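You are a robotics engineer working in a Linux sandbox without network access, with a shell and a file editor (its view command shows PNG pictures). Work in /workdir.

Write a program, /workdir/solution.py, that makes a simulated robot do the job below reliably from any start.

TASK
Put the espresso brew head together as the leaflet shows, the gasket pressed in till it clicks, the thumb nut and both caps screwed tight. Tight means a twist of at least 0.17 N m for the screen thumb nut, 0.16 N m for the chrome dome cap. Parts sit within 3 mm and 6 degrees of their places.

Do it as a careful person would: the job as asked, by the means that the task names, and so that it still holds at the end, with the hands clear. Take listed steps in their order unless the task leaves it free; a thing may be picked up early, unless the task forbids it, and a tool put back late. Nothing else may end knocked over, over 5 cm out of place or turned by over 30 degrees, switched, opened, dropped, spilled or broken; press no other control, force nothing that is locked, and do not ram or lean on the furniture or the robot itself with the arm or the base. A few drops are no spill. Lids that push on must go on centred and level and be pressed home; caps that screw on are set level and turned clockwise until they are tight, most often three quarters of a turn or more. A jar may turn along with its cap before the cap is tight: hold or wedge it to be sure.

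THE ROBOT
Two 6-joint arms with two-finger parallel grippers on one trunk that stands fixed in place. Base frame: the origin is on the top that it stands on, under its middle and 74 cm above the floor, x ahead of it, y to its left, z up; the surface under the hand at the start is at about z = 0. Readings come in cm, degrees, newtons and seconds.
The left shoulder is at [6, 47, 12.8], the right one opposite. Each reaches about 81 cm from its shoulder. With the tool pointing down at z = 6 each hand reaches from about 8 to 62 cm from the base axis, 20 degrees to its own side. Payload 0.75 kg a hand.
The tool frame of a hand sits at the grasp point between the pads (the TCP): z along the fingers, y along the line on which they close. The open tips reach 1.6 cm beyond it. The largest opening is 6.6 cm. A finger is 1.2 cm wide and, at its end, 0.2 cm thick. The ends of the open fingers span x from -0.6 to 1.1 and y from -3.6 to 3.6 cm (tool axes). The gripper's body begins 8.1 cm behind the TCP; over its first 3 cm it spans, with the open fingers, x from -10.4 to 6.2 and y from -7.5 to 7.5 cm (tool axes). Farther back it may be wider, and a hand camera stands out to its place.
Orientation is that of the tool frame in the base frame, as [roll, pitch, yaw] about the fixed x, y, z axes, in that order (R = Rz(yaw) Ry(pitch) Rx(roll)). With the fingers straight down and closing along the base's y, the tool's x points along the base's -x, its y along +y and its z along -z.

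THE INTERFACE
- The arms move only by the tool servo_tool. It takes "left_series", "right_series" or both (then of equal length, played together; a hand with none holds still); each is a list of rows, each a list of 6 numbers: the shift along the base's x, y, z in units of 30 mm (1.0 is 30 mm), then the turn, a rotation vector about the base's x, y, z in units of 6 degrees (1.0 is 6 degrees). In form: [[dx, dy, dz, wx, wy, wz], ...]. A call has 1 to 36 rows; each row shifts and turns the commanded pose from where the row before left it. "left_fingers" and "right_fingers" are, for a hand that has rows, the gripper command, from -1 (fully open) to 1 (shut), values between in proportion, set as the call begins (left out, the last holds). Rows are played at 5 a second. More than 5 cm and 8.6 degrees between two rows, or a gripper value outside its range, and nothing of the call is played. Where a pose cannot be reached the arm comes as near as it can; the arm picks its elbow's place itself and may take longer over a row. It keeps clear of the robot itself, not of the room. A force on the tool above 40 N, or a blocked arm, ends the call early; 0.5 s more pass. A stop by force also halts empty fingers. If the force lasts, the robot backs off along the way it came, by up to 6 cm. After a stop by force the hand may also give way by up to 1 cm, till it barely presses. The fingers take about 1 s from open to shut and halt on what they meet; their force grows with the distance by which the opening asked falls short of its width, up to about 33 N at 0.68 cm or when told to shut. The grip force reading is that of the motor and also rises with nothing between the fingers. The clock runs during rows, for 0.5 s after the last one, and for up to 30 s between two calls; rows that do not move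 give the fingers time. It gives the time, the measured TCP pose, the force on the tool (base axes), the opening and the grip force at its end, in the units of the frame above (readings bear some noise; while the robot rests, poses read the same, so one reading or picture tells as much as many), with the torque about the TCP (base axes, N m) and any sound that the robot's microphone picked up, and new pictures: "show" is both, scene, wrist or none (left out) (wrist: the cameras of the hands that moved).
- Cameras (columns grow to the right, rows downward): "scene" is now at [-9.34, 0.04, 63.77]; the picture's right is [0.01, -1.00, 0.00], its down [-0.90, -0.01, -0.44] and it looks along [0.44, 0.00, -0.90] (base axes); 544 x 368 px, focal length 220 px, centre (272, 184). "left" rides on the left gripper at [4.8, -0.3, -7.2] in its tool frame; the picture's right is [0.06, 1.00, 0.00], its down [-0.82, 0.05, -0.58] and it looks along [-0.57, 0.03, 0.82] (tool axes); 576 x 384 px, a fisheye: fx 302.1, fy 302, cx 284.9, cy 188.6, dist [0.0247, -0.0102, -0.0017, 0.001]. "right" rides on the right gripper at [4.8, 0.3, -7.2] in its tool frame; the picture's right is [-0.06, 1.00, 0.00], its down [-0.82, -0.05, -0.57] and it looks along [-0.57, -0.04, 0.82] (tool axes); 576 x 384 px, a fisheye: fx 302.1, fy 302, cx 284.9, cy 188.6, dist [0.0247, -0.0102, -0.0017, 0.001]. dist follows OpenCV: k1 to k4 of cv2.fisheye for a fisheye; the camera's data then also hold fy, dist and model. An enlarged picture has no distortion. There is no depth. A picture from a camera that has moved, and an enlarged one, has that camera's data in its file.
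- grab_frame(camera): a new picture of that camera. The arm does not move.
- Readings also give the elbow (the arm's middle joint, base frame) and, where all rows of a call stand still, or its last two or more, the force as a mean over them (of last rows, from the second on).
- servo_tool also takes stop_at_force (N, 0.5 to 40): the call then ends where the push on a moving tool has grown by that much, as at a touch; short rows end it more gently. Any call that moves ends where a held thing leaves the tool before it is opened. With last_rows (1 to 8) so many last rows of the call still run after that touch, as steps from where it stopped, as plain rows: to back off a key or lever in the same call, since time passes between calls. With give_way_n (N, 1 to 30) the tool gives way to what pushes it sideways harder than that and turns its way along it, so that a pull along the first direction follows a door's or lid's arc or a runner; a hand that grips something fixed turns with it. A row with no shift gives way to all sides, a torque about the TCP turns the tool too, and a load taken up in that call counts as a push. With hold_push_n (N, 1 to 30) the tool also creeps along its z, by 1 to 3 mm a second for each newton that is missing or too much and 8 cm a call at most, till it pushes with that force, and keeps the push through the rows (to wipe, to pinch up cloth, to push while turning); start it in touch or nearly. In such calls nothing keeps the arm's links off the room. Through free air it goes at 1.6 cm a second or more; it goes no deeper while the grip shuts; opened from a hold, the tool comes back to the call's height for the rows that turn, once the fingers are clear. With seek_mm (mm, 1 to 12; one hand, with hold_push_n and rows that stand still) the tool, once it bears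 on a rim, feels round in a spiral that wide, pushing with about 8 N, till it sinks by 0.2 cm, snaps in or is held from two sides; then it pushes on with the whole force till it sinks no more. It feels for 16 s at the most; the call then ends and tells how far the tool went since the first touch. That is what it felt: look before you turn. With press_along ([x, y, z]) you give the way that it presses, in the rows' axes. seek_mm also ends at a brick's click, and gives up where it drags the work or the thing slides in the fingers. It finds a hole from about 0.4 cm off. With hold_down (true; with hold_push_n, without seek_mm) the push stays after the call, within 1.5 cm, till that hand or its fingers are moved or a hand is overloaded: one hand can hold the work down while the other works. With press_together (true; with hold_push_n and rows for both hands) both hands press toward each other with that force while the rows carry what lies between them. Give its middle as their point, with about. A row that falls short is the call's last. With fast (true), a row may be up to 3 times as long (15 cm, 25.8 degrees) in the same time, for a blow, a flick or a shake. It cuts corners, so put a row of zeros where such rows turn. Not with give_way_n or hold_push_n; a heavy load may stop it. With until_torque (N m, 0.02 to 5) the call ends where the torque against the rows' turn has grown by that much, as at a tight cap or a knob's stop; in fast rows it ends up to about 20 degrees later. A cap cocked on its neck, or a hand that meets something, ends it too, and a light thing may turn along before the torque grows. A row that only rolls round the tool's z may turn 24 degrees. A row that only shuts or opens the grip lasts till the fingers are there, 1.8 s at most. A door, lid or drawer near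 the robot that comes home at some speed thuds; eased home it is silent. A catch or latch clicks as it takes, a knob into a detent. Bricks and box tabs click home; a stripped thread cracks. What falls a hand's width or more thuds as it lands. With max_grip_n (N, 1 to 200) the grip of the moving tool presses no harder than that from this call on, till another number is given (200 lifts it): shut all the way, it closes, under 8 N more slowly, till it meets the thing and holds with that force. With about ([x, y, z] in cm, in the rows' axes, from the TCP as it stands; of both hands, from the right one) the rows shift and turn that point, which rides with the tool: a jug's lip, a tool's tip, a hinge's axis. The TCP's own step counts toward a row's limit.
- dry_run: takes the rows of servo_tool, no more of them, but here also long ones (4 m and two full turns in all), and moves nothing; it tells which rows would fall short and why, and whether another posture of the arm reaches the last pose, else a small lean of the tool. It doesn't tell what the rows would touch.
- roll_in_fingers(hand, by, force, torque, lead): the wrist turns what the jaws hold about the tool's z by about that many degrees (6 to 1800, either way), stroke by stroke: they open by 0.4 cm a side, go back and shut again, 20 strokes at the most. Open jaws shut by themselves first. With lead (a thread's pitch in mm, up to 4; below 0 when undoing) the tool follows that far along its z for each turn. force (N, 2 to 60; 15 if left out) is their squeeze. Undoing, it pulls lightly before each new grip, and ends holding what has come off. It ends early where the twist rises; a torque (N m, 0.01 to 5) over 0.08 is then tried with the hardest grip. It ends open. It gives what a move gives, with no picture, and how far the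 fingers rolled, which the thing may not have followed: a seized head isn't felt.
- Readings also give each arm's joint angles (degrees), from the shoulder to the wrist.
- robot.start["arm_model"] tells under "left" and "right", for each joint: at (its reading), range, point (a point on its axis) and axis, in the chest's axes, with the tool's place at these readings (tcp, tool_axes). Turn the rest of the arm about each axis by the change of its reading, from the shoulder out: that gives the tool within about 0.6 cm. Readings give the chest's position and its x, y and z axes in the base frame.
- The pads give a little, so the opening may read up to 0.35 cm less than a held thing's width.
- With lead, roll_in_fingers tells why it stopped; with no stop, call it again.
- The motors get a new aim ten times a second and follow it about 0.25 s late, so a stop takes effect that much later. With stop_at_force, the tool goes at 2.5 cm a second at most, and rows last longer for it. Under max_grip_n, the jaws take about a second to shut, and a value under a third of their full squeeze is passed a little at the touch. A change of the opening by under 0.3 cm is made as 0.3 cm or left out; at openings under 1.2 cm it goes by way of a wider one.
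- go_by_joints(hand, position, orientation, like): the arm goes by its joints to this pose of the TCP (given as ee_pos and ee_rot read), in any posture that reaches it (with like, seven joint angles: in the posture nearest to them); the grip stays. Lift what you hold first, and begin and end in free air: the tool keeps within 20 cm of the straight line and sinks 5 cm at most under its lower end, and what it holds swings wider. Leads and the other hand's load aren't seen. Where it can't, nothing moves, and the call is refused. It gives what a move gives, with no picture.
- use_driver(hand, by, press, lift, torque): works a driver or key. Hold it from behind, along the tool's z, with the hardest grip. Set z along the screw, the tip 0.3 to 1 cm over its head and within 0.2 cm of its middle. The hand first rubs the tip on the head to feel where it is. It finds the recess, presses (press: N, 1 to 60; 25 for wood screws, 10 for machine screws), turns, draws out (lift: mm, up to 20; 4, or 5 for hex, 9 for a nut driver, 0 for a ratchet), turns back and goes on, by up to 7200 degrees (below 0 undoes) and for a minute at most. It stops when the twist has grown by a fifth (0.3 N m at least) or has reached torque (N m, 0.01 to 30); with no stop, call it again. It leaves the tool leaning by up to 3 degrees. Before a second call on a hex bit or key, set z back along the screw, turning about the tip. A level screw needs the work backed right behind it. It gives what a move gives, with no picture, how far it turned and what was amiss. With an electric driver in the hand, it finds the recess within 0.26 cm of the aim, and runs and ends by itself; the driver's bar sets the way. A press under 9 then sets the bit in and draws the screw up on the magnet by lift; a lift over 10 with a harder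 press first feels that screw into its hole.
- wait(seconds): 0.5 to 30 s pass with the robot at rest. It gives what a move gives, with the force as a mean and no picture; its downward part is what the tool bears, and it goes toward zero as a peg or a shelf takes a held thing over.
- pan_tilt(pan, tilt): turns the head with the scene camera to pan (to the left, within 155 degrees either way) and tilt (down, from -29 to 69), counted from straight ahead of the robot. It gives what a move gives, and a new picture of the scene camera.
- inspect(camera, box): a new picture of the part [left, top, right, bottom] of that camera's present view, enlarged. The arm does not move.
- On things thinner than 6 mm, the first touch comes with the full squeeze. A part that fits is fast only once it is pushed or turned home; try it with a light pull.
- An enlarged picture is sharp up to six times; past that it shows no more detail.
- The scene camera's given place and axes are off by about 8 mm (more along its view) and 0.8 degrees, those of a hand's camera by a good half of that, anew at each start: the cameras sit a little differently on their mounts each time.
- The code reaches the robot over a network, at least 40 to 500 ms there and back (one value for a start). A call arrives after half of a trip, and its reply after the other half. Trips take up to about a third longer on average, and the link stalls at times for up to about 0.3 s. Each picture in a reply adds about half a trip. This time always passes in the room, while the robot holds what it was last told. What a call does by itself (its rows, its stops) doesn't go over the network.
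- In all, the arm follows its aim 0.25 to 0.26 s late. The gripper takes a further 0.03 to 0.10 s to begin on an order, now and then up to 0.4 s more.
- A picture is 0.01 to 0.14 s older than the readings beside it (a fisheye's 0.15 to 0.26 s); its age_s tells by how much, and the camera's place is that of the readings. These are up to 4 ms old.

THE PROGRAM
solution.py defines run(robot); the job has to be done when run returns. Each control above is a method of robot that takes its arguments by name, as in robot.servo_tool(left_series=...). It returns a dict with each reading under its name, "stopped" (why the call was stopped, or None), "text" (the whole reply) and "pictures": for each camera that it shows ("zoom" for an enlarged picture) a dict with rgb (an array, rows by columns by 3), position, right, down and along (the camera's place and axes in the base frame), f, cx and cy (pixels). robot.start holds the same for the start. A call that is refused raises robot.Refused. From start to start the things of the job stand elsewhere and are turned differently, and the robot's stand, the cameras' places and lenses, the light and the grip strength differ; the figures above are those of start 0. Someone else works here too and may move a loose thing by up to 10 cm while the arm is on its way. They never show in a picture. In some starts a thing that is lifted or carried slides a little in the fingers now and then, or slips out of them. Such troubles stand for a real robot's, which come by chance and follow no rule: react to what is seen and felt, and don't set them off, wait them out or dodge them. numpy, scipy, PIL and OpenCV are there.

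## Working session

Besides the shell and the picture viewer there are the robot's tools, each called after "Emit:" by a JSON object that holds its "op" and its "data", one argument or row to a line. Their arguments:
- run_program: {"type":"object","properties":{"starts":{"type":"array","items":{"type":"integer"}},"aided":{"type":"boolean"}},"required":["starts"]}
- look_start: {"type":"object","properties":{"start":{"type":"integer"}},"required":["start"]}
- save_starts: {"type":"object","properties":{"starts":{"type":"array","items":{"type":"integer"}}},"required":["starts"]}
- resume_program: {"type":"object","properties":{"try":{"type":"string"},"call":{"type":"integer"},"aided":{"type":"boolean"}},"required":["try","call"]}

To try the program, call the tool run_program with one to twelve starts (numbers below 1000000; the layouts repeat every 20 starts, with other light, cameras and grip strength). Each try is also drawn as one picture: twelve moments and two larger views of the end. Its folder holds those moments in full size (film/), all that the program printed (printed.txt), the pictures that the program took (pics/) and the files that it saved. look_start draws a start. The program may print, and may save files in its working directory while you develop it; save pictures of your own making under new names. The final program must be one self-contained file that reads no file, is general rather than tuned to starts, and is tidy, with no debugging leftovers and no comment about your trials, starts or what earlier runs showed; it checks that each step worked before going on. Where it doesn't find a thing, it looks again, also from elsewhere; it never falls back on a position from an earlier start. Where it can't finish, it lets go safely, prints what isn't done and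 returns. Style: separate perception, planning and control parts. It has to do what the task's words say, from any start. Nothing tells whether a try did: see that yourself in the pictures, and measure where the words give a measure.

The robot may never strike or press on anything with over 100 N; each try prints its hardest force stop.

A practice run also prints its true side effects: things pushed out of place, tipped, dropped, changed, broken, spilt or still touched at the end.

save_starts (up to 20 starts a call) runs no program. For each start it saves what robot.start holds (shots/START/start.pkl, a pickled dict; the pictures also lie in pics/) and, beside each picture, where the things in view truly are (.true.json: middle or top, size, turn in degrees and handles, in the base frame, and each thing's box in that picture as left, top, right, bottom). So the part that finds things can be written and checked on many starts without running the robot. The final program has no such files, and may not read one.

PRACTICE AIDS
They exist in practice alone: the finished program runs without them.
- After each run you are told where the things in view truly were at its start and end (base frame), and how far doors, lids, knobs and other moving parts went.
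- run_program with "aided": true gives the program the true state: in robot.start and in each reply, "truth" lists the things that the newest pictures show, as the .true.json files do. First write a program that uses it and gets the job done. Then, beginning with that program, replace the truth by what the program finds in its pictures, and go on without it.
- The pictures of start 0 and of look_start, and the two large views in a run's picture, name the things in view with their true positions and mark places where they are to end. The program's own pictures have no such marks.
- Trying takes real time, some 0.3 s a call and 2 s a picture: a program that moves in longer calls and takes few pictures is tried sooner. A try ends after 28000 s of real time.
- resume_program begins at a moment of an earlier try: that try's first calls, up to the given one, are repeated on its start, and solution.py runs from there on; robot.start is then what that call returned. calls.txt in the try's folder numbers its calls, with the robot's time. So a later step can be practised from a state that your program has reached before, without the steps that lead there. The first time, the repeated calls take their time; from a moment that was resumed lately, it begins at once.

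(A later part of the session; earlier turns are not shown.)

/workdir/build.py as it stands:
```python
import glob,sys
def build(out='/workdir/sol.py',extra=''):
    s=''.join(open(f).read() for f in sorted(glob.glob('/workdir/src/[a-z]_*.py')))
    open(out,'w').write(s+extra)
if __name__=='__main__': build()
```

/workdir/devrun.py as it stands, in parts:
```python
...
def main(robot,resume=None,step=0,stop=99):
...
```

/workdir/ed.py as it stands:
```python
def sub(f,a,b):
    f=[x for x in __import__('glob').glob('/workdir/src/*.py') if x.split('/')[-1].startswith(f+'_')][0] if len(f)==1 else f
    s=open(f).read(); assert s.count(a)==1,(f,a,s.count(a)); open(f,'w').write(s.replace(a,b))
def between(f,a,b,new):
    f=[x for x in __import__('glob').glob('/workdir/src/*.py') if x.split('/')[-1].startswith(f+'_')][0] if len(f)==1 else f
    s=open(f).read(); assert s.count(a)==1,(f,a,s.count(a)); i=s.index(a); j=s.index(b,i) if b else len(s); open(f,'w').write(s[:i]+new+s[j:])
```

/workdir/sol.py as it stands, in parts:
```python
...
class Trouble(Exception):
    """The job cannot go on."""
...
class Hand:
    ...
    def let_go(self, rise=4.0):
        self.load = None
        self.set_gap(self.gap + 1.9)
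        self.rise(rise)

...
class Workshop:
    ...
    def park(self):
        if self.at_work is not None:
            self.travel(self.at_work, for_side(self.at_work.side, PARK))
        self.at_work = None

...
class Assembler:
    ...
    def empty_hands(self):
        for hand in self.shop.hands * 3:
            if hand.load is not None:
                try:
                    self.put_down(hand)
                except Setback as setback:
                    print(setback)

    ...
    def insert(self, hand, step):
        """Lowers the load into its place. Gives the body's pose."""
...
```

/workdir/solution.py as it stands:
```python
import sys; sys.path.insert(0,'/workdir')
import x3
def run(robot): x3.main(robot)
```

```bash
cd /workdir; cat src/g_control.py src/h_workshop.py
```

```text
# ======================================================================================
# Control: one arm with its gripper and camera
# ======================================================================================


WIDE_BOX = [90, 0, 480, 190]
ROW_UNITS = np.array([3, 3, 3, 6, 6, 6])


class Trouble(Exception):
    """The job cannot go on."""


class Setback(Exception):
    """Something went wrong that another attempt may put right."""


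class Lost(Setback):
    """A part has gone astray near a place."""

    def __init__(self, kind, place):
        super().__init__(f"the {kind.name} has gone astray")
        self.kind, self.place = kind, place


class Link:
    """The robot and its latest readings."""

    def __init__(self, robot):
        self.robot = robot
        self.readings = robot.start
        self.sounds = []

    def call(self, name, **arguments):
        reply = getattr(self.robot, name)(**arguments)
        if "left_ee_pos" in reply:
            self.readings = reply
        if reply.get("heard"):
            self.sounds.append(str(reply["heard"]))
        return reply


def camera_pose(picture):
    axes = np.array([picture["right"], picture["down"], picture["along"]]).T
    return pose(picture["position"], Rotation.from_matrix(axes).as_matrix())


@dataclass
class Load:
    kind: Kind
    pose: np.ndarray    # in the tool's axes
    gap: float          # of the fingers as they took it


class Hand:
    """Takes and gives true poses; the arm model turns them into and from the robot's readings."""

    def __init__(self, link, side):
        self.link, self.side = link, side
        self.command = self.reading
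        self.load = None
        picture = link.readings["pictures"][side]
        self.lens = picture["f"], np.array([picture["cx"], picture["cy"]])
        self.model = ArmModel(side, inv(self.reading) @ camera_pose(picture))

    def read(self, name):
        return self.link.readings[f"{self.side}_{name}"]

    @property
    def reading(self):
        rotation = Rotation.from_euler("xyz", self.read("ee_rot"), degrees=True).as_matrix()
        return pose(self.read("ee_pos"), rotation)

    @property
    def tool(self):
        return self.model.true_pose(self.reading)

    @property
    def camera(self):
        return self.model.camera(self.reading)

    @property
    def gap(self):
        return self.read("finger_gap")

    @property
    def push(self):
        """How hard the tool bears down, the joints' friction included."""
        return self.link.readings.get(f"{self.side}_mean force", self.read("contact_force"))[2]

    @property
    def twist(self):
        """The torque with which the wrist turns clockwise, its friction included."""
        return -np.dot(self.read("torque"), self.reading[:3, 2])

    def play(self, commands, pace=3.5, rest=1, **options):
        """Leads the commanded pose through these poses. Gives the last reply."""
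        rows = []
        for command in commands:
            step = step_between(self.command, command)
            count = int(max(norm(step[:3]) / pace, norm(step[3:]) / 8)) + 1
            rows += [list(step / count / ROW_UNITS)] * count
            self.command = command
        rows += [[0.0] * 6] * rest
        for first in range(0, len(rows), 36):
            reply = self.link.call("servo_tool", **{f"{self.side}_series": rows[first:first + 36]}, **options)
            if reply["stopped"] or "out of reach" in reply["text"]:
                self.command = self.reading
                break
        if self.load is not None and self.gap < 0.6 * self.load.gap:
            load, self.load = self.load, None
            raise Lost(load.kind, (self.tool @ load.pose)[:3, 3])
        return reply

    def would_clear(self, poses):
        """Whether the robot would let the arm through these poses, clear of its own body."""
        poses = poses[::-(len(poses) // 36 + 1)][::-1]
        commands = [self.command] + [self.model.reading_for(tool) for tool in poses]
        rows = [list(step_between(a, b) / ROW_UNITS) for a, b in zip(commands, commands[1:])]
        return "would meet" not in self.link.call("dry_run", **{f"{self.side}_series": rows})["text"]

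    def follow(self, poses, **options):
        return self.play([self.model.reading_for(tool) for tool in poses], **options)

    def miss(self, goal):
        """The step that is still to go to a true pose."""
        return step_between(self.tool, goal)

    def nudge(self, step, **options):
        return self.play([stepped(self.command, step)], **options)

    def settle(self, goal, across, along):
        """Corrects the command till the tool is at the goal, within these distances if it can."""
        for _ in range(7):
            miss = self.miss(goal)
            if norm(miss[:2]) < across and abs(miss[2]) < along and norm(miss[3:]) < 1.5:
                return
            self.nudge(miss * [0.9, 0.9, 0.9, 0.4, 0.4, 0.4], pace=1.0)
        if norm(self.miss(goal)[:3]) > 0.4 + along:
            raise Setback("the arm does not get there")

    def approach(self, goal, across, along):
        """Goes to a pose near by with the present trail behind the command allowed for, and settles."""
        self.nudge(self.miss(goal) * [1, 1, 0.85, 1, 1, 1], pace=1.5)
        self.settle(goal, across, along)

    def step_down(self, goal, height):
        """One step down that also steers toward the vertical through a pose."""
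        return self.nudge(np.r_[0.6 * self.miss(goal)[:2], -height, 0, 0, 0], rest=3)

    def lower(self, goal, force=4.0):
        """Steps down to a pose, or till something bears the tool. Gives the height that is left."""
        self.step_down(goal, 0.1)
        free = self.push
        for _ in range(25):
            if self.miss(goal)[2] > -0.05:
                break
            self.step_down(goal, 0.35)
            if self.push - free > force:
                self.nudge(np.r_[UP * 0.2, 0, 0, 0])
                break
        return -self.miss(goal)[2]

    def rise(self, height):
        top = self.tool[2, 3] + height
        for _ in range(3):
            goal = raised(self.model.true_pose(self.command), top + 0.1 - self.tool[2, 3])
            self.follow([leaned_into_reach(self.model, goal, 1.0)], pace=1.5, rest=2)
            if self.tool[2, 3] > top - 0.6:
                break

    def seek(self):
        """Feels round for a hole under the load and pushes the load into it."""
        self.play([], rest=2, hold_push_n=4, seek_mm=3)
        self.command = self.reading

    def stroke(self, held, angle, torque, **options):
        """Turns a gripped part clockwise, yielding sideways. Gives how far, and if it resisted."""
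        start, first = self.command, self.reading
        count = int(np.ceil(angle / 7.9))
        reply = self.play([start @ about_axis(held, angle * k / count) for k in range(1, count + 1)],
                          until_torque=torque, give_way_n=2, **options)
        self.command = self.reading
        turned = -np.dot(turn_of(first[:3, :3].T @ self.reading[:3, :3]), held[:3, 2])
        return (turned + 45) % 360 - 45, bool(reply["stopped"])

    def tighten(self, held, angle, torque):
        """Turns a gripped part on by small steps, toward a torque. Gives the most that it held."""
        start, twists, most = (self.tool @ held)[:3, 3], [0.0], 0.0
        for count in range(min(16, int(angle / 3))):
            self.play([self.command @ about_axis(held, 3.0)], rest=3)
            twists.append(self.twist)
            slipping = norm(flat((self.tool @ held)[:3, 3] - start)) > 0.3
            # A single reading counts for less than two in a row.
            most = max(most, min(twists[-2:]), twists[-1] - 0.06)
            if most > torque or slipping or (count > 4 and max(twists) < 0.4 * torque):
                break
        return most

    def holds(self, kind):
        return -0.33 < self.gap - kind.width < 0.25

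    def let_go(self, rise=4.0):
        self.load = None
        self.set_gap(self.gap + 1.9)
        self.rise(rise)

    def set_gap(self, gap, force=200):
        order = float(np.clip(1 - 2 * gap / OPEN, -1, 1))
        return self.play([], rest=3, max_grip_n=force, **{f"{self.side}_fingers": order})

    def look(self, point=None, radius=None, masked=True):
        """A wide picture, or an enlarged one of this radius round a point."""
        box = WIDE_BOX
        if point is not None:
            seen = carry(inv(self.camera), point)
            focal, centre = self.lens
            middle = centre + focal * unit(seen[:2]) * np.radians(angle_between(seen, UP))
            half = np.clip(focal * np.arctan(radius / norm(seen)), 45, 190)
            middle = np.clip(middle, 10, [566, 374])
            box = [int(value) for value in np.clip([middle - half, middle + half], 0, [576, 384]).ravel()]
        view = View(self.link.call("inspect", camera=self.side, box=box)["pictures"]["zoom"])
        return self.without_fingers(view) if masked else view

    def without_load(self, view):
        shape, held = self.load.kind.shape, self.load.pose
        rims = np.concatenate([round_edge(shape.radius, z)[::4, 0] for z in (0, shape.height)])
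        view.cover(carry(inv(self.model.mount()) @ held, rims), margin=0.1)
        return view

    def without_fingers(self, view):
        for half in (-self.gap / 2, self.gap / 2):
            view.cover(carry(inv(self.model.mount()), finger_corners(half)), margin=0.06)
        return view


# ======================================================================================
# The workshop: what is known of it, and the trips and looks that keep that up to date
# ======================================================================================

# Places and facings of the left hand, mirrored for the right one.
SURVEY = (((30, 38, 34), -90), ((20, 20, 33), -150), ((32, 17, 31), -90), ((40, 24, 32), -30))
PARK = (26, 46, 28)
# Where a camera looks at the body from: back toward its shoulder, aside, height, and its roll.
BODY_VIEWS = ((5, 0, 33, 0), (14, 12, 30, 35), (14, -12, 34, -35), (21, 0, 38, 0))


def for_side(side, position, yaw=0.0):
    """A fingers-down pose that is given for the left hand."""
    sign = np.sign(SHOULDERS[side][1])
    return pose(np.multiply(position, [1, sign, 1]), fingers_down(yaw * sign))


class Workshop:
    def __init__(self, robot):
        self.link = Link(robot)
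        self.hands = [Hand(self.link, side) for side in SHOULDERS]
        self.models = [hand.model for hand in self.hands]
        self.at_work = None     # the hand that is out of its parking place
        self.table = Table()
        self.body = None
        self.sightings = []
        self.loose = [step.kind for step in STEPS]
        self.fitted = []        # (place on the body, shape)

    def hand_of(self, model):
        return self.hands[self.models.index(model)]

    def room(self, apart_from=None):
        return Room(self.table, self.body, apart_from)

    def places(self, kind):
        """Where the loose parts of a kind are thought to stand."""
        return [place for each, place in zip(self.loose, self.table.assign(self.loose))
                if each is kind and place is not None]

    def way_to(self, hand, goal, beyond=()):
        """Poses up to the travelling height, round to above a goal and down to it; or None.

        The arm has to be free to go on from there through the poses beyond.
        """
        if self.at_work is not hand:
            self.park()
        here = hand.model.true_pose(hand.command)
        up, over = (leaned_into_reach(hand.model, raised(tool, max(0, TRAVEL_HEIGHT - tool[2, 3])))
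                    for tool in (here, goal))
        for route in routes(hand.model, self.room(), up, over):
            if hand.would_clear([up, *route, goal, *beyond]):
                return [up, *route, goal]
        return None

    def can_work_at(self, hand, tool):
        """Whether a hand gets to a pose, with some room to move there."""
        around = [pose(0.6 * towards(yaw) - 0.3 * UP) @ tool for yaw in (0, 90, 180, 270)]
        return self.way_to(hand, tool, around) is not None

    def travel(self, hand, goal):
        shift = step_between(hand.tool, goal)
        near = self.at_work is hand and norm(shift[:2]) < 1.0 and norm(shift[3:]) < 20
        way = [goal] if near else self.way_to(hand, goal)
        if way is None:
            raise Setback("the robot is in its own way")
        self.at_work = hand
        hand.follow(way, rest=2)
        if norm(hand.miss(goal)[:3]) > 3:
            raise Setback("the arm did not get there")

    def park(self):
        if self.at_work is not None:
            self.travel(self.at_work, for_side(self.at_work.side, PARK))
        self.at_work = None

    def survey(self):
        """Looks over the table with both hands, calibrates the arms and finds the things."""
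        for hand in self.hands:
            x, y, _ = hand.tool[:3, 3]
            hand.follow([pose((min(x, 33), y, 31), fingers_down(0))], rest=0)
            self.at_work = hand
            self.park()
        looks = []
        for hand in self.hands:
            own = []
            for position, yaw in SURVEY:
                self.travel(hand, for_side(hand.side, position, yaw))
                own.append((hand.look(masked=False), hand.reading))
            tips = [find_tips(view, hand.model.given_mount, hand.gap) for view, _ in own]
            tips = [point for point in tips if point is not None]
            if not tips:
                raise Trouble("the fingers could not be seen")
            hand.model.tips_seen = np.median(tips, axis=0)
            own = [(hand.without_fingers(view), reading) for view, reading in own]
            self.calibrate(hand, own)
            looks += [(hand.model, *look) for look in own]
        for model, view, reading in looks:
            self.table.add_look(view, model.camera(reading), self.body)

    def view_body(self, hand, body, behind, aside, height, roll):
        """Goes to one of the viewpoints round the body. Gives the point that it looks at."""
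        middle = carry(body, UP * 2.5)
        back = unit(flat(SHOULDERS[hand.side] - middle))
        for extra in range(0, 30, 2):
            eye = flat(middle) + (behind + extra) * back + aside * np.cross(UP, back) + height * UP
            eye[0] = max(eye[0], 16)
            goal = viewpoint(hand.model, eye, middle, roll)
            if overreach(hand.model, goal) < -1:
                break
        self.travel(hand, goal)
        return middle

    def calibrate(self, hand, looks):
        """Views the body from several sides, which shows the arm's errors."""
        rough = self.body
        if rough is None:
            _, rough = max((spot_board(view, hand.model.camera(reading)) for view, reading in looks),
                           key=lambda found: found[0])
        missed = []
        for viewing in BODY_VIEWS:
            middle = self.view_body(hand, rough if self.body is None else self.body, *viewing)
            view = hand.look(middle, 16 if self.seen_by(hand) else 19)
            if not self.sight_body(hand, view, hand.reading):
                missed.append((view, hand.reading))
        if not self.seen_by(hand):
            raise Trouble("the brew head could not be found")
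        for view, reading in missed + looks:
            self.sight_body(hand, view, reading)

    def seen_by(self, hand):
        return any(sighting.model is hand.model for sighting in self.sightings)

    def sight_body(self, hand, view, reading):
        camera = hand.model.camera(reading)
        fit = None
        if self.seen_by(hand):
            guess = inv(camera) @ self.body
            ends = carry(guess, box_corners((-8, 8), (0,), (6,)))
            if guess[2, 3] < 5 or not view.shows(view.pixels(ends)).all():
                return False
            fit = refind_body(view, guess)
        fit = fit or find_body(view, camera)
        if fit is None:
            return False
        self.sightings.append(Sighting(hand.model, reading, fit))
        self.body = calibrate(self.models, self.sightings,
                              camera @ fit.frame if self.body is None else self.body)
        return True

    def look_at_table(self, hand):
        self.table.add_look(hand.look(), hand.camera, self.body)

    def search(self, kind, near):
        """Looks round a place, and then over the whole table, till a part of this kind turns up."""
        nearest = sorted(self.hands, key=lambda hand: norm(SHOULDERS[hand.side] - near))
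        lookouts = [(nearest[0], tool) for tool in lookouts_round(nearest[0].model, self.room(), near)]
        lookouts += [(hand, for_side(hand.side, *place)) for hand in nearest for place in SURVEY]
        for hand, tool in lookouts:
            self.travel(hand, tool)
            hand.set_gap(OPEN)
            self.look_at_table(hand)
            if self.places(kind):
                return

    def see_part(self, hand, kind, place, reach):
        """Where a part near this place on the table stands, from a close look."""
        shape = kind.shape
        view = hand.look(place + UP * shape.height / 2, shape.radius + shape.height / 4 + reach + 0.4)
        spread = [1, 1, 0.02 if shape.wire else 0.1, 0.4, 0.4, 0.01]
        fit = fit_part(view, inv(hand.camera) @ pose(flat(place)), shape, reach, spread)
        if fit.matches[0] < 0.35:
            self.table.forget(place, [kind])
            raise Setback(f"the {kind.name} is not where it was seen")
        return (hand.camera @ fit.frame)[:3, 3]

    def see_load(self, hand, fresh=False):
        """Finds out how a part sits in the fingers: fresh from the table, or after it may have slid."""
        kind, held = hand.load.kind, hand.load.pose
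        shape = kind.shape
        view = hand.look(carry(hand.tool @ held, UP * shape.height / 2), shape.radius + shape.height / 3 + 0.8)
        mount = hand.model.mount()
        fit = fit_load(view, mount, kind, held, fresh)
        hand.load.pose = mount @ fit.frame

    def see_body(self, hand):
        """The body's pose as this hand's camera sees it from here, or None."""
        view, camera = hand.look(), hand.camera
        if hand.load is not None:
            hand.without_load(view)
        fit = refind_body(view, inv(camera) @ self.body, self.fitted, (1, 1, 0.3, 0.7, 0.7, 2))
        if fit is None:
            return None
        self.body = standing(camera @ fit.frame)
        return camera @ fit.frame

    def search_body(self, hand):
        for viewing in BODY_VIEWS:
            view = hand.look(self.view_body(hand, self.body, *viewing), 22)
            if hand.load is not None:
                hand.without_load(view)
            fit = (refind_body(view, inv(hand.camera) @ self.body, self.fitted)
                   or find_body(view, hand.camera, self.fitted))
            if fit is not None:
                self.body = standing(hand.camera @ fit.frame)
                return
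        raise Trouble("the brew head could not be found again")

    def see_on_body(self, hand, kind, body, foot):
        """The pose of a part that should stand at foot on the body; None if it is not about there."""
        shape = kind.shape
        guess = body @ pose(foot)
        view = hand.look(carry(guess, UP * shape.height * 0.7), shape.radius + shape.height / 4 + 1.0)
        others = [(place - foot, other) for place, other in (*BODY, *self.fitted)]
        fit = fit_part(view, inv(hand.camera) @ guess, shape, 0.5, [0.15, 0.15, 0.3, 1, 1, 0.01], others)
        return hand.camera @ fit.frame if fit.matches[0] > 0.35 else None
```

```bash
cd /workdir; cat src/i_job.py; cat x3.py; cat y1.py; cat lab.py; cat rep.py; cat ed.py
```

```text
# ======================================================================================
# The job
# ======================================================================================

HARDEST_GRIP = 200
# Torques in N m beyond the wrist's friction: the aim, what is accepted, and where a stroke ends.
AIM, TIGHT, SNUG = 0.25, 0.21, 0.12
HARDEST_PRESS = 36  # N


class Assembler:
    def __init__(self, shop):
        self.shop = shop
        self.tried = []     # the tool's poses in the grips so far

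    def do(self, step):
        """Carries out one step of the leaflet and checks it."""
        for _ in range(10):
            try:
                self.empty_hands()
                hand = self.fetch(step)
                body = self.insert(hand, step)
                break
            except Setback as setback:
                print(f"{step.text}: {setback}")
        else:
            raise Trouble("too many attempts failed")
        self.shop.loose.remove(step.kind)
        if step.pitch:
            hand, body = self.screw(hand, step, body)
        hand.let_go()
        if step.pressed:
            body = self.press(hand, step)
        self.check_seat(hand, step, body)
        self.shop.fitted.append((step.foot(step.seat), step.kind.shape))

    def fetch(self, step):
        """Gets the step's part into a hand that can fit it, by way of the table if need be."""
        shop = self.shop
        for _ in range(3):
            if not shop.places(step.kind):
                shop.search(step.kind, (shop.at_work or shop.hands[0]).tool[:3, 3])
            grips = best_first(plan_step(shop.models, shop.room(place), step, place)
                               for place in shop.places(step.kind))
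            grip = next(filter(self.is_promising, grips), None)
            if grip is None:
                raise Trouble(f"no {step.kind.name} was found within reach")
            hand = shop.hand_of(grip.model)
            self.take(hand, grip)
            if grip.fitter is None:
                return hand
            self.put_down(hand, grip.fitter, step)
        raise Setback("no hand could take it as needed")

    def is_promising(self, grip):
        """Whether the robot lets an arm take this grip, and it has not failed twice."""
        steps = [step_between(tool, grip.tool()) for tool in self.tried]
        return (sum(norm(step[:3]) < 1.5 and norm(step[3:]) < 10 for step in steps) < 2
                and self.shop.can_work_at(self.shop.hand_of(grip.model), grip.tool()))

    def take(self, hand, grip):
        shop, kind = self.shop, grip.kind
        self.tried.append(grip.tool())
        shop.travel(hand, leaned_into_reach(hand.model, raised(grip.tool(), 6.5 - kind.shape.height + kind.depth)))
        hand.set_gap(opening_for(kind))
        shop.look_at_table(hand)
        place = min(shop.places(kind), key=lambda each: norm(each - grip.place), default=None)
        if place is None or norm(place - grip.place) > 2.0:
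            raise Setback(f"the {kind.name} is not where it was seen")
        place = shop.see_part(hand, kind, place, 1.0)
        hand.approach(raised(grip.tool(place), kind.depth + 0.6), 0.2, 0.4)
        place = shop.see_part(hand, kind, place, 0.4)
        hand.settle(grip.tool(place), 0.1, 0.12)
        hand.set_gap(0, kind.force)
        if not hand.holds(kind):
            hand.set_gap(opening_for(kind))
            hand.rise(4)
            shop.table.forget(place, [kind])
            raise Setback(f"the fingers did not find the {kind.name}")
        shop.table.forget(place)
        hand.load = Load(kind, inv(hand.tool) @ pose(place, turn(UP * grip.yaw)), hand.gap)
        shop.see_load(hand, fresh=True)

    def put_down(self, hand, fitter=None, step=None):
        """Stands the load on a free place: with a fitter, where that arm takes it for the step."""
        shop, kind, room = self.shop, hand.load.kind, self.shop.room()
        leans = fitting_leans(fitter, room, step) if fitter else {}
        for place in free_places(room, {hand.model, fitter or hand.model}, flat(hand.tool[:3, 3]))[:30]:
            plans = plan_on_table(hand.model, room, kind, place, hand.load.pose)
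            if (plans and (not fitter or any(plan_grips(fitter, room, kind, place, leans)))
                    and shop.can_work_at(hand, holding(hand.load.pose, place, plans[0][1]))):
                break
        else:
            raise Trouble(f"there is no free place for the {kind.name}")
        yaw = plans[0][1]
        shop.travel(hand, leaned_into_reach(hand.model, holding(hand.load.pose, place + UP * 3, yaw)))
        shop.see_load(hand)
        hand.approach(holding(hand.load.pose, place + UP * 0.8, yaw), 0.3, 0.3)
        if hand.lower(holding(hand.load.pose, place - UP * 0.6, yaw), 3.0) > 1.2:
            raise Setback(f"the {kind.name} did not get down to the table")
        shop.table.spots.append(Spot(kind, flat((hand.tool @ hand.load.pose)[:3, 3]), 1.0, 25.0))
        hand.let_go()

    def empty_hands(self):
        for hand in self.shop.hands * 3:
            if hand.load is not None:
                try:
                    self.put_down(hand)
                except Setback as setback:
                    print(setback)

    def hover(self, hand, step):
        """Brings the load over its place. Gives the body as seen from there, and the facing."""
        shop, blind = self.shop, []
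        for _ in range(6):
            yaws = [yaw for _, yaw in plan_on_body(hand.model, shop.room(), step, hand.load.pose)
                    if all(abs(wrap(yaw - other)) > 35 for other in blind)]
            if not yaws:
                break
            foot = carry(shop.body, step.foot(max(step.entry + 2.3, 10.6)))
            shop.travel(hand, leaned_into_reach(hand.model, holding(hand.load.pose, foot, yaws[0])))
            shop.see_load(hand)
            body = shop.see_body(hand)
            if body is None:
                blind.append(yaws[0])
                if len(blind) == 2:
                    shop.search_body(hand)
            elif norm(flat(carry(body, step.site) - foot)) < 1.5:
                return body, yaws[0]
        raise Setback("the hand found no good place over the brew head")

    def insert(self, hand, step):
        """Lowers the load into its place. Gives the body's pose."""
        deep_enough = step.let_go + 0.25 if step.pitch else max(step.let_go + 0.25, step.entry - 0.8)
        end = step.let_go - 0.4 if step.pitch else step.let_go
        for ahead, aside in ((0, 0), (0, 0), (0.13, 0), (-0.13, 0), (0, 0.13), (0, -0.13)):
            body, yaw = self.hover(hand, step)
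            shift = turn(UP * yaw) @ [ahead, aside, 0]
            start, goal = (holding(hand.load.pose, carry(body, step.foot(z)) + shift, yaw, body[:3, 2])
                           for z in (step.entry + 0.6, end))
            hand.approach(start, 0.07, 0.25)
            hand.lower(goal)
            if step.close_fit and end - hand.miss(goal)[2] > deep_enough:
                hand.seek()
            if end - hand.miss(goal)[2] < deep_enough:
                return body
            hand.rise(2)
            if step.close_fit:
                break
        raise Setback("it would not go in")

    def check_seat(self, hand, step, body):
        seen = self.shop.see_body(hand)
        body = body if seen is None else seen
        part = self.shop.see_on_body(hand, step.kind, body, step.foot(step.seat))
        if part is None or norm(carry(inv(body), part[:3, 3]) - step.foot(step.seat)) > 0.35:
            print("DOUBT: it does not sit in its place")

    def press(self, hand, step):
        """Presses a ring home with both fingertips, till it clicks."""
        shop, sounds = self.shop, self.shop.link.sounds
        heard = len(sounds)
        top = step.foot(step.seat + step.kind.shape.height)
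        for twist in (0, 60, -60, 30):
            tool = plan_press(hand.model, shop.room(), carry(shop.body, top), twist)
            if tool is None:
                continue
            shop.travel(hand, leaned_into_reach(hand.model, raised(tool, 4)))
            hand.set_gap(2 * abs(step.kind.axis[1]) - 0.16)
            body = shop.see_body(hand)
            if body is None:
                continue
            goal = pose(carry(body, top) - carry(tool, TIPS)) @ tool
            hand.approach(raised(goal, 0.9), 0.07, 0.25)
            if hand.lower(raised(goal, -0.5)) < 0.5 + 0.25:
                for _ in range(25):
                    if len(sounds) > heard or hand.push > HARDEST_PRESS or hand.step_down(goal, 0.3)["stopped"]:
                        break
            hand.follow([raised(goal, 3)], pace=1.0)
            if len(sounds) > heard:
                return body
        raise Trouble("it did not click")

    def screw(self, hand, step, body):
        """Screws down a part that stands gripped on its thread, stroke by stroke, till it is tight."""
        held, hand.load = hand.load.pose, None
        hand.set_gap(0, HARDEST_GRIP)
        needed = 360 * (step.let_go - step.seat) / step.pitch
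        turned, running, snug, slips, slipped = 0.0, [0.04], False, 0, False
        while turned < 1.5 * needed + 360 and slips < 8:
            angle = free_turn(hand.model, self.shop.room(), hand.tool, held)
            if angle < 30 or slipped:
                body = pose(flat((hand.tool @ held)[:3, 3] - carry(body, step.site))) @ body
                height = max(step.let_go - step.pitch * turned / 360, step.seat)
                hand, body, held = self.regrip(hand, step, body, height, 12 * (slips % 3))
                turned, slipped = turned + 5, False
            elif not snug:
                options = {} if turned else {"hold_push_n": 3}
                turned_now, snug = hand.stroke(held, angle, SNUG, **options)
                turned += max(turned_now, 20)
                if not snug:
                    running.append(hand.twist)
            else:
                friction = max(np.median(running), 0.02)
                torque = hand.tighten(held, angle, AIM + friction) - friction
                if torque > TIGHT:
                    return hand, body
                snug = slipped = torque > 0.08
                slips += slipped
        raise Trouble("it does not get tight")

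    def regrip(self, hand, step, body, height, shift):
        """Grips a threaded part anew on its axis, with the handier arm, ready for a long stroke."""
        shop, kind = self.shop, step.kind
        hand.let_go(kind.depth + 1.0)
        for attempt in range(4):
            foot = carry(body, step.foot(height))
            plans = {each: plan_stroke(each.model, shop.room(), kind, foot) for each in shop.hands}
            best = min(plans, key=lambda each: plans[each][0] + 1.5 * (each is not hand))
            _, held, yaw = plans[best]
            if held is None:
                raise Trouble("there is no room to turn it")
            yaw -= shift + 25 * attempt
            if best is hand and not attempt:
                above = holding(held, foot + UP * (kind.depth + 1.0), yaw)
                hand.follow(sweep(hand.side, hand.tool, leaned_into_reach(hand.model, above)), rest=2)
            else:
                hand = best
                shop.travel(hand, leaned_into_reach(hand.model, holding(held, foot + UP * 4.5, yaw)))
                hand.set_gap(opening_for(kind))
                body = shop.see_body(hand)
                if body is None:
                    shop.search_body(hand)
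                    body = shop.body
                    continue
                hand.approach(holding(held, carry(body, step.foot(height + kind.depth + 1.0)), yaw), 0.3, 0.4)
            part = shop.see_on_body(hand, kind, body, step.foot(height))
            if part is not None:
                hand.approach(holding(held, part[:3, 3], yaw, body[:3, 2]), 0.1, 0.2)
                hand.set_gap(0, HARDEST_GRIP)
                if hand.holds(kind):
                    return hand, body, held
                hand.set_gap(opening_for(kind))
                hand.rise(3)
        raise Trouble("it is no longer on its thread")


def run(robot):
    shop = Workshop(robot)
    assembler = Assembler(shop)
    done = 0
    try:
        shop.survey()
        for step in STEPS:
            assembler.do(step)
            done += 1
    except (Trouble, Setback, robot.Refused) as trouble:
        print(f"Stopped at '{STEPS[done].text}': {trouble}.")
        print("Not done:", "; ".join(step.text for step in STEPS[done:]))
    else:
        print("The brew head is put together.")
    assembler.empty_hands()
    shop.park()
"""drop experiment: collects pictures of dropped parts"""
import devrun,sol,pickle,traceback
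from sol import *
KEY={'brass diffuser':'diffuser','shower screen':'shower','group gasket':'gasket','thumb nut':'nut','valve pin':'pin','valve spring':'spring','jet filter':'filter','dome cap':'cap'}
def main(robot):
    r=devrun.Logged(robot); devrun.instrument(r)
    rng=np.random.default_rng(int(abs(robot.start['left_ee_pos'][0]*1000)))
    out=[]
    try:
        shop=Workshop(r); shop.survey(); a=Assembler(shop)
        for step in STEPS:
          try:
            kind=step.kind
            before=[t for t in r.grab_frame(camera='scene').get('truth',[]) if KEY[kind.name] in t['name']]
            grips=best_first(plan_grips(m,shop.room(p),kind,p,dict.fromkeys(LEANS,0)) for p in shop.places(kind) for m in shop.models)
            grip=next(filter(a.is_promising,grips),None)
            if grip is None: continue
            hand=shop.hand_of(grip.model); a.take(hand,grip); shop.loose.remove(kind)
            goal=leaned_into_reach(hand.model,holding(hand.load.pose,carry(shop.body,step.foot(10.6)),heading(shop.body[:3,3]-SHOULDERS[hand.side])))
            way=shop.way_to(hand,goal); k=max(1,int(len(way)*rng.uniform(0.0,0.8)))
            hand.follow(way[:k],rest=0); hand.load=None
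            hand.follow(way[k:k+4],rest=3,**{hand.side+'_fingers':-1.0}); at=hand.tool[:3,3]
            r.wait(seconds=3)
            T=[]
            n0=r.n
            for tool in lookouts_round(hand.model,shop.room(),at):
                shop.travel(hand,tool); hand.look(); T+=[t for t in r.log[-1]['reply'].get('truth',[]) if KEY[kind.name] in t['name']]
            T+=[t for t in r.grab_frame(camera='scene').get('truth',[]) if KEY[kind.name] in t['name']]
            T=[t for t in T if all(norm(np.array(t['centre'])-b['centre'])>0.5 for b in before)]
            if not T: print('DROP',kind.name,at,'unseen'); continue
            t=T[-1]; c=np.array(t['centre']); loc=carry(inv(shop.body),c)
            print('DROP',kind.name,at,'went %.0f'%norm(flat(c-at)),t['centre'],'tilt',t['tilt'],'yaw',t['yaw'],t['size'],t['foot_top_z'],'body',loc[:2].round(1))
            h=min(shop.hands,key=lambda h:abs(norm(flat(c-SHOULDERS[h.side]))-38)); bearing=heading(c-SHOULDERS[h.side]); views=[]
            for tw,z in((0,8),(100,8),(-100,12)):
                tool=leaned_into_reach(h.model,pose(flat(c)+UP*(z+c[2])-1.5*towards(bearing+tw),fingers_down(bearing+tw)))
                if not is_free(h.model,shop.room(),[tool]) or not shop.can_work_at(h,tool): continue
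                shop.travel(h,tool); h.set_gap(OPEN); h.look(c,4.5); views.append((r.n,h.side,h.camera,h.model.mount()))
            out.append(dict(kind=kind.name,truth=t,views=views,wide=n0,at=at,body=shop.body))
            shop.table.spots.append(Spot(kind,flat(c),1.0,25.0))
          except (Setback,robot.Refused) as e: print('skip',e); a.empty_hands()
        devrun.checkpoint(shop,'end')
    except Exception: print('CRASH',traceback.format_exc())
    r.save(); pickle.dump(out,open('drops.pkl','wb')); print(' '*2600)
from lab import *
ims=[];lab=[]
K={k.name:k for k in KINDS}
rng=np.random.default_rng(0)
for s in (6,12,13,2,7):
    for d in pickle.load(open(f'runs/035_start{s}/drops.pkl','rb')):
        looks=[];k=K[d['kind']]
        for n,side,cam,mount in d['views']:
            view=View(picture(f'035_{s}',n))
            for half in(-3.3,3.3): view.cover(carry(inv(mount),finger_corners(half)),0.06)
            looks.append((view,cam))
        if not looks: continue
        c=np.array(d['truth']['centre']); g=c+np.r_[rng.uniform(-1,1,2),rng.uniform(-.5,.5)]
        t=time.time(); R_=sorted(rough_poses(looks,k.shape,g,2.0),key=lambda x:-x[0]); t=time.time()-t
        def desc(w): return 'off %s tilt %.0f dir %.0f'%(middle_of(k.shape,w)-c,angle_between(w[:3,2],UP),heading(w[:3,2]))
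        oth=max(x[0] for x in R_ if abs(x[1][:3,2]@R_[0][1][:3,2])<0.8)
        F=[fit_in_all(looks,k.shape,f) for f in (R_[0][1],turned_over(k.shape,R_[0][1]))]
        m,w=max(F,key=lambda x:x[0])
        print(s,k.name[-6:],len(looks),'T%d'%d['truth']['tilt'],'rough %.2f/%.2f'%(R_[0][0],oth),desc(R_[0][1]),'| fine %.2f %.2f'%(F[0][0],F[1][0]),desc(w),'%.1fs'%t)
import pickle,json,sys,time
import build; build.build()
import sol
from sol import *
from sheet import sheet
np.set_printoptions(precision=2,suppress=True,linewidth=200)
def rpy(r): return Rotation.from_euler('xyz',r,degrees=True).as_matrix()
def load(run): return pickle.load(open(f'/workdir/runs/{run}/log.pkl','rb'))
def truth(start): return json.load(open(f'/workdir/shots/{start%20}/pics/000_scene.true.json'))['things']
def body_truth(start):
    t=truth(start)[0]; return pose(t['centre'][:2]+[0],turn(UP*t['yaw']))
def tool_of(st,h): return pose(st[h+'_ee_pos'],rpy(st[h+'_ee_rot']))
def cam_of(pic):
    u,_,v=np.linalg.svd(np.array([pic['right'],pic['down'],pic['along']]).T); return pose(pic['position'],u@v)
def draw(view,frame,outline,im=None,col=(0,255,0),s=1):
    if im is None: im=cv2.resize(np.clip(view.image,0,255).astype(np.uint8),None,fx=s,fy=s,interpolation=cv2.INTER_CUBIC)
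    for u in view.pixels(carry(frame,outline[:,0])):
        if np.abs(u).max()<2000: cv2.circle(im,tuple(int(x) for x in ((u+0.5)*s-0.5)*16),16,col,-1,cv2.LINE_AA,4)
    return im

import glob
def R(run): return run if 'start' in run else run.replace('_','_start')
def entry(run,n): return [l for l in load(R(run)) if l['n']==n][0]
def picture(run,n):
    l=entry(run,n); return dict(l['reply']['pictures']['zoom'],rgb=cv2.imread(f"/workdir/runs/{R(run)}/own/{n:03d}.png")[...,::-1].copy())
import sys,glob,re
pat=re.compile(r'^(?!  \d+ (part|load|body|onbody|lowered|stroke|pressed|tighten)| \d+ take|== CK|STEP|calls|\s*$)|SETBACK|RELAY|NONE|None|LOST')
for d in sorted(sum((glob.glob(f'runs/{a.replace("_","_start") if "_" in a else a+"_*"}') for a in sys.argv[1:]),[])):
    L=open(d+'/printed.txt').read().split('\n'); print('##',d[5:],' '.join(re.search(r'tighten (\S+)',l)[1] for l in L if ' tighten ' in l and '!!' not in l), '| lowered',' '.join(re.search(r'left (\S+)',l)[1] for l in L if 'lowered' in l))
    k=0;st=''
    for l in L:
        if l.startswith('STEP'): st=l.split()[1]
        if pat.search(l) and not l.startswith('The brew'):
            k+=1
            if k<=14: print(' ',st,re.sub(r'\s+',' ',l).replace('; the commanded pose is now the measured one','')[:150])
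    if k>14: print('  ...',k)
def sub(f,a,b):
    f=[x for x in __import__('glob').glob('/workdir/src/*.py') if x.split('/')[-1].startswith(f+'_')][0] if len(f)==1 else f
    s=open(f).read(); assert s.count(a)==1,(f,a,s.count(a)); open(f,'w').write(s.replace(a,b))
def between(f,a,b,new):
    f=[x for x in __import__('glob').glob('/workdir/src/*.py') if x.split('/')[-1].startswith(f+'_')][0] if len(f)==1 else f
    s=open(f).read(); assert s.count(a)==1,(f,a,s.count(a)); i=s.index(a); j=s.index(b,i) if b else len(s); open(f,'w').write(s[:i]+new+s[j:])
```

```bash
cd /workdir; cat > /tmp/e.py <<'EOF'
from ed import *
between('i','    assembler.empty_hands()\n    shop.park()',None,'    assembler.finish()\n')
sub('i','''        raise Trouble("it is no longer on its thread")
''','''        raise Trouble("it is no longer on its thread")

    def finish(self):
        """Sets down what is held and takes the hands away."""
        shop = self.shop
        for action in (self.empty_hands, self.open_hand, shop.park, shop.park):
            try:
                action()
            except (Trouble, Setback, shop.link.robot.Refused) as trouble:
                print(f"While clearing up: {trouble}.")

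    def open_hand(self):
        hand = self.shop.at_work
        if hand is not None and hand.load is None:
            hand.let_go()
''')
EOF
PYTHONPATH=. python3 /tmp/e.py; python3 build.py; cp sol.py solution.py; python3 -c "import solution"; grep -n "lose\|import" solution.py | head -20
```

```text
6:import heapq
7:from dataclasses import dataclass, replace
9:import cv2
10:import numpy as np
11:from numpy.linalg import inv, norm
12:from scipy.optimize import least_squares, linear_sum_assignment
13:from scipy.spatial.transform import Rotation
194:    close_fit: bool = False
203:    Step("diffuser on the stud", DIFFUSER, BOWL, 8.1, 5.3, 5.2, close_fit=True),
204:    Step("screen on the stud", SCREEN, BOWL, 6.9, 5.9, 5.8, close_fit=True),
457:    close = np.split(np.abs(misses) < max(1.2, reach / 2), np.cumsum([n for n, _ in sights])[:-1])
458:    return Fit(frame, information, [c.sum() / max(n, 1) for c, (_, n) in zip(close, sights)],
1081:# Leans of the fingers, tried in turn where an arm has to reach far out or close in.
1645:        """Where a part near this place on the table stands, from a close look."""
1839:            if step.close_fit and end - hand.miss(goal)[2] > deep_enough:
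1844:            if step.close_fit:
```

Emit:
{"op": "run_program", "data": {
  "starts": [45]
}}

```text
start 45: the program ran to its end; ended at 1269 s after 710 calls; force stops 0; side effects: none; picture: runs/036_start45/film.png
truly, at the start (base frame, cm): brew head body middle [42.4, 0.9, 4.1], turned -91.0 degrees; brass diffuser middle [38.2, 29.3, 0.8], turned 82.0 degrees; shower screen middle [20.1, 35.2, 0.6], turned -149.0 degrees; brass valve pin middle [39.0, -36.6, 2.0], turned 63.0 degrees; valve spring middle [12.5, -35.9, 1.2], turned -20.0 degrees; blue jet filter middle [22.4, -16.1, 2.0], turned -85.0 degrees; group gasket middle [23.8, 21.1, 0.8], turned 71.0 degrees; screen thumb nut middle [59.9, 15.8, 0.7], turned -101.0 degrees; chrome dome cap middle [26.7, -10.2, 1.7], turned 116.0 degrees; chrome dome cap middle [44.1, -17.4, 1.7], turned 5.0 degrees; leaflet middle [66.4, -12.3, 13.3], turned -75.0 degrees
truly, at the end (base frame, cm): brew head body middle [42.1, 0.7, 4.1], turned -92.0 degrees; brass diffuser middle [42.3, 6.1, 6.0], turned 59.0 degrees; shower screen middle [42.2, 6.1, 6.4], turned -152.0 degrees; brass valve pin middle [42.1, -1.5, 7.0], turned 96.0 degrees; blue jet filter middle [41.9, -7.3, 7.0], turned -99.0 degrees; group gasket middle [42.3, 6.2, 6.0], turned 107.0 degrees; screen thumb nut middle [42.3, 6.2, 7.7], turned 48.0 degrees; chrome dome cap middle [42.1, -1.5, 8.3], turned 100.0 degrees; chrome dome cap middle [41.9, -7.3, 8.3], turned 3.0 degrees
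cap on the middle port: the dome cap is not where it was seen
The brew head is put together.
```

View /workdir/runs/036_start45/film.png

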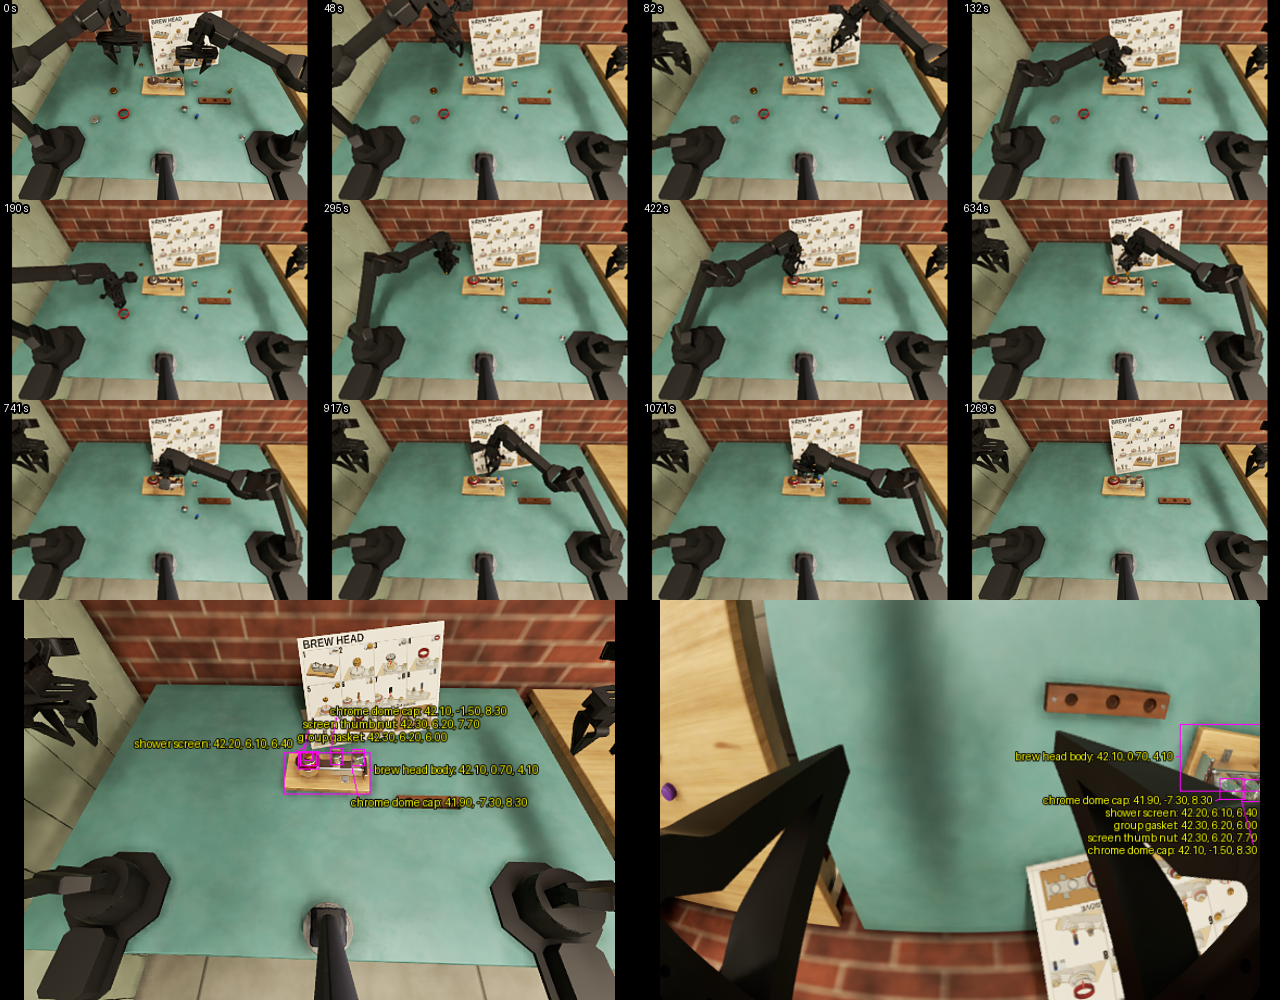

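```bash
cd /workdir; grep -h DROP runs/035_*/printed.txt | cut -c1-170; echo; grep -H "astray\|LOST\|left the tool\|left the" runs/033_*/printed.txt | cut -c1-200 | head -20; cat sheet.py
```

```text
DROP brass diffuser [23.09  3.34 17.03] went 18 [33.9, 18.1, 0.8] tilt 180 yaw 177.0 [4.0, 3.8, 1.6] [0.0, 1.6] body [19.4  2.4]
DROP shower screen [18.56 -1.6  13.09] went 14 [25.5, 10.0, 4.0] tilt 116 yaw -99.0 [4.4, 4.4, 1.2] [1.0, 7.1] body [7.7 3. ]
DROP group gasket [15.11 12.62 17.32] went 9 [10.4, 20.4, 0.8] tilt 0 yaw -73.0 [5.6, 5.5, 1.5] [0.0, 1.5] body [ 5.  21.1]
DROP thumb nut [23.89 -1.87 16.01] unseen
DROP valve pin [33.88 -1.26 16.76] unseen
DROP jet filter [23.23  0.73 16.74] unseen
DROP dome cap [33.06 -5.9  16.7 ] unseen
DROP dome cap [27.91  8.05 16.65] unseen
DROP brass diffuser [ 32.31 -13.45  16.07] went 16 [26.9, 1.3, 1.9] tilt 90 yaw -23.0 [4.0, 3.8, 1.6] [-0.6, 4.4] body [ -1.7 -18.6]
DROP shower screen [ 32.76 -16.72  16.2 ] went 8 [30.5, -9.1, 1.6] tilt 30 yaw 8.0 [4.4, 4.4, 1.2] [-0.1, 3.3] body [-4.1 -7.9]
DROP group gasket [34.6  -0.19 16.52] went 10 [32.8, 9.4, 0.8] tilt 0 yaw -136.0 [5.6, 5.5, 1.5] [0.0, 1.5] body [ -8.5 -26. ]
DROP thumb nut [ 9.4  12.74 16.97] unseen
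DROP valve pin [ 29.39 -35.71  16.92] went 7 [24.0, -40.6, 0.8] tilt 98 yaw 36.0 [1.8, 1.8, 4.0] [-0.5, 2.2] body [ 5.9 22.7]
DROP jet filter [ 19.39 -18.33  15.29] went 12 [21.9, -30.0, 0.7] tilt 90 yaw 174.0 [1.4, 1.4, 4.0] [-0.2, 1.6] body [ 6.8 11.9]
DROP dome cap [ 25.13 -17.79  13.73] went 16 [26.9, -33.7, 1.6] tilt 90 yaw 7.0 [3.2, 3.2, 3.3] [-0.5, 3.7] body [ 2.2 16.2]
DROP brass diffuser [25.52  4.77 15.69] went 14 [13.0, 10.7, 0.8] tilt 0 yaw 125.0 [4.0, 3.8, 1.6] [0.0, 1.6] body [ -1.  -22.7]
DROP shower screen [31.12 10.84 16.53] unseen
DROP group gasket [35.3  -0.16 12.84] unseen
DROP thumb nut [21.5  12.28 16.85] unseen
DROP valve pin [ 29.97 -13.43  17.19] unseen
DROP valve spring [ 19.26 -15.47  17.29] unseen
DROP jet filter [ 24.09 -10.94  15.85] unseen
DROP dome cap [ 29.48 -12.94  17.16] unseen
DROP dome cap [ 16.96 -15.16  17.27] unseen
DROP shower screen [43.19 13.18 16.86] went 12 [51.5, 21.5, 0.6] tilt 0 yaw 85.0 [4.4, 4.4, 1.2] [0.0, 1.2] body [-27.4 -21.1]
DROP group gasket [36.43  1.15 16.74] went 11 [30.1, 10.4, 0.8] tilt 0 yaw -58.0 [5.6, 5.5, 1.5] [0.0, 1.5] body [ -3.7 -16.8]
DROP thumb nut [36.55 -1.68 16.86] went 6 [39.4, 3.6, 1.1] tilt 90 yaw -55.0 [2.4, 2.3, 1.4] [-0.3, 2.6] body [-10.6  -7.5]
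DROP valve pin [ 28.07 -28.9   17.2 ] went 19 [9.4, -27.3, 0.8] tilt 98 yaw -140.0 [1.8, 1.8, 4.0] [-0.6, 2.3] body [27.1 13.3]
DROP valve spring [ 20.56 -16.12  17.05] went 18 [4.1, -22.2, 0.8] tilt 90 yaw -113.0 [1.8, 1.7, 2.4] [-0.3, 1.9] body [30.7  6.8]
DROP jet filter [ 27.03 -35.37  16.89] went 10 [19.4, -42.3, 0.7] tilt 90 yaw -76.0 [1.4, 1.4, 4.0] [0.0, 1.5] body [21.9 30.5]
DROP dome cap [ 36.71 -23.79  16.75] went 15 [26.0, -34.3, 2.2] tilt 52 yaw 123.0 [3.2, 3.2, 3.3] [-0.6, 5.0] body [13.2 24.8]
DROP brass diffuser [22.27  7.69 16.87] went 10 [17.0, 15.8, 0.8] tilt 0 yaw 4.0 [4.0, 3.8, 1.6] [0.0, 1.6] body [24.3 14.1]
DROP shower screen [41.54 33.15 17.  ] unseen
DROP group gasket [ 36.07 -11.33  16.54] unseen
DROP thumb nut [33.68  0.73 16.81] unseen
DROP valve pin [33.35 -4.63 17.  ] unseen
DROP valve spring [33.69 -8.   17.02] unseen
DROP jet filter [26.89 -1.85 16.89] unseen
DROP dome cap [ 28.94 -12.01  17.02] unseen
DROP dome cap [32.97  0.96 13.6 ] unseen
DROP brass diffuser [26.65 -3.06 16.86] unseen
DROP shower screen [ 38.33 -14.12  16.39] unseen
DROP group gasket [ 38.76 -14.59  16.44] unseen
DROP thumb nut [20.62 -4.65 16.89] unseen
DROP valve pin [ 36.8  -10.27  15.42] unseen
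DROP valve spring [ 36.92 -10.46  13.68] unseen
DROP jet filter [ 33.   -19.01  17.41] unseen
DROP dome cap [ 38.05 -29.06  17.42] unseen
DROP dome cap [33.63 -4.49 17.11] unseen

runs/033_start18/printed.txt:   !! call 719 play<follow<travel<put_down ['stopped in row 7 (right hand): the held thing left the tool; the commanded pose is now the measured one']
runs/033_start18/printed.txt:cap on the middle port: the dome cap has gone astray
runs/033_start18/printed.txt:   !! call 763 play<follow<travel<hover ['stopped in row 6 (left hand): the held thing left the tool; the commanded pose is now the measured one']
runs/033_start18/printed.txt:the dome cap has gone astray
runs/033_start5/printed.txt:   !! call 498 play<follow<travel<hover ['heard: thud', 'stopped in row 8 (right hand): the held thing left the tool; the commanded pose is now the measured one']
runs/033_start5/printed.txt:cap on the middle port: the dome cap has gone astray
import sys,pickle,cv2,numpy as np
def sheet(ims,cols,size,out,labels=None):
    rows=(len(ims)+cols-1)//cols
    M=np.zeros((rows*size,cols*size,3),np.uint8)
    for k,im in enumerate(ims):
        s=size/max(im.shape[:2]); im=cv2.resize(np.ascontiguousarray(im),None,fx=s,fy=s,interpolation=cv2.INTER_AREA if s<1 else cv2.INTER_CUBIC)[:size,:size]
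        im=np.ascontiguousarray(im)
        if labels: cv2.putText(im,str(labels[k]),(2,11),cv2.FONT_HERSHEY_SIMPLEX,0.38,(255,255,0),1)
        M[k//cols*size:k//cols*size+im.shape[0],k%cols*size:k%cols*size+im.shape[1]]=im
    cv2.imwrite(out,M[...,::-1])
if __name__=='__main__':
    tag,cols,size=sys.argv[1],int(sys.argv[2]),int(sys.argv[3])
    ims=[];lab=[]
    for run in sys.argv[4:]:
        for i,l in enumerate(pickle.load(open(f'runs/{run}/log.pkl','rb'))):
            if l['name']=='inspect' and all(t in l['tag'] for t in tag.split(',')):
                ims.append(cv2.imread(f"runs/{run}/own/{l['n']:03d}.png")[...,::-1]); lab.append(run[-2:]+' %d '%l['n']+l['tag'])
    print(len(ims)); sheet(ims,cols,size,'tmp/a.png',lab)
```

```bash
cd /workdir; cat > dev_solution.py <<'EOF'
import sys; sys.path.insert(0,'/workdir')
import devrun
def run(robot): devrun.main(robot)
EOF
cp dev_solution.py solution.py
```

```text
(no output)
```

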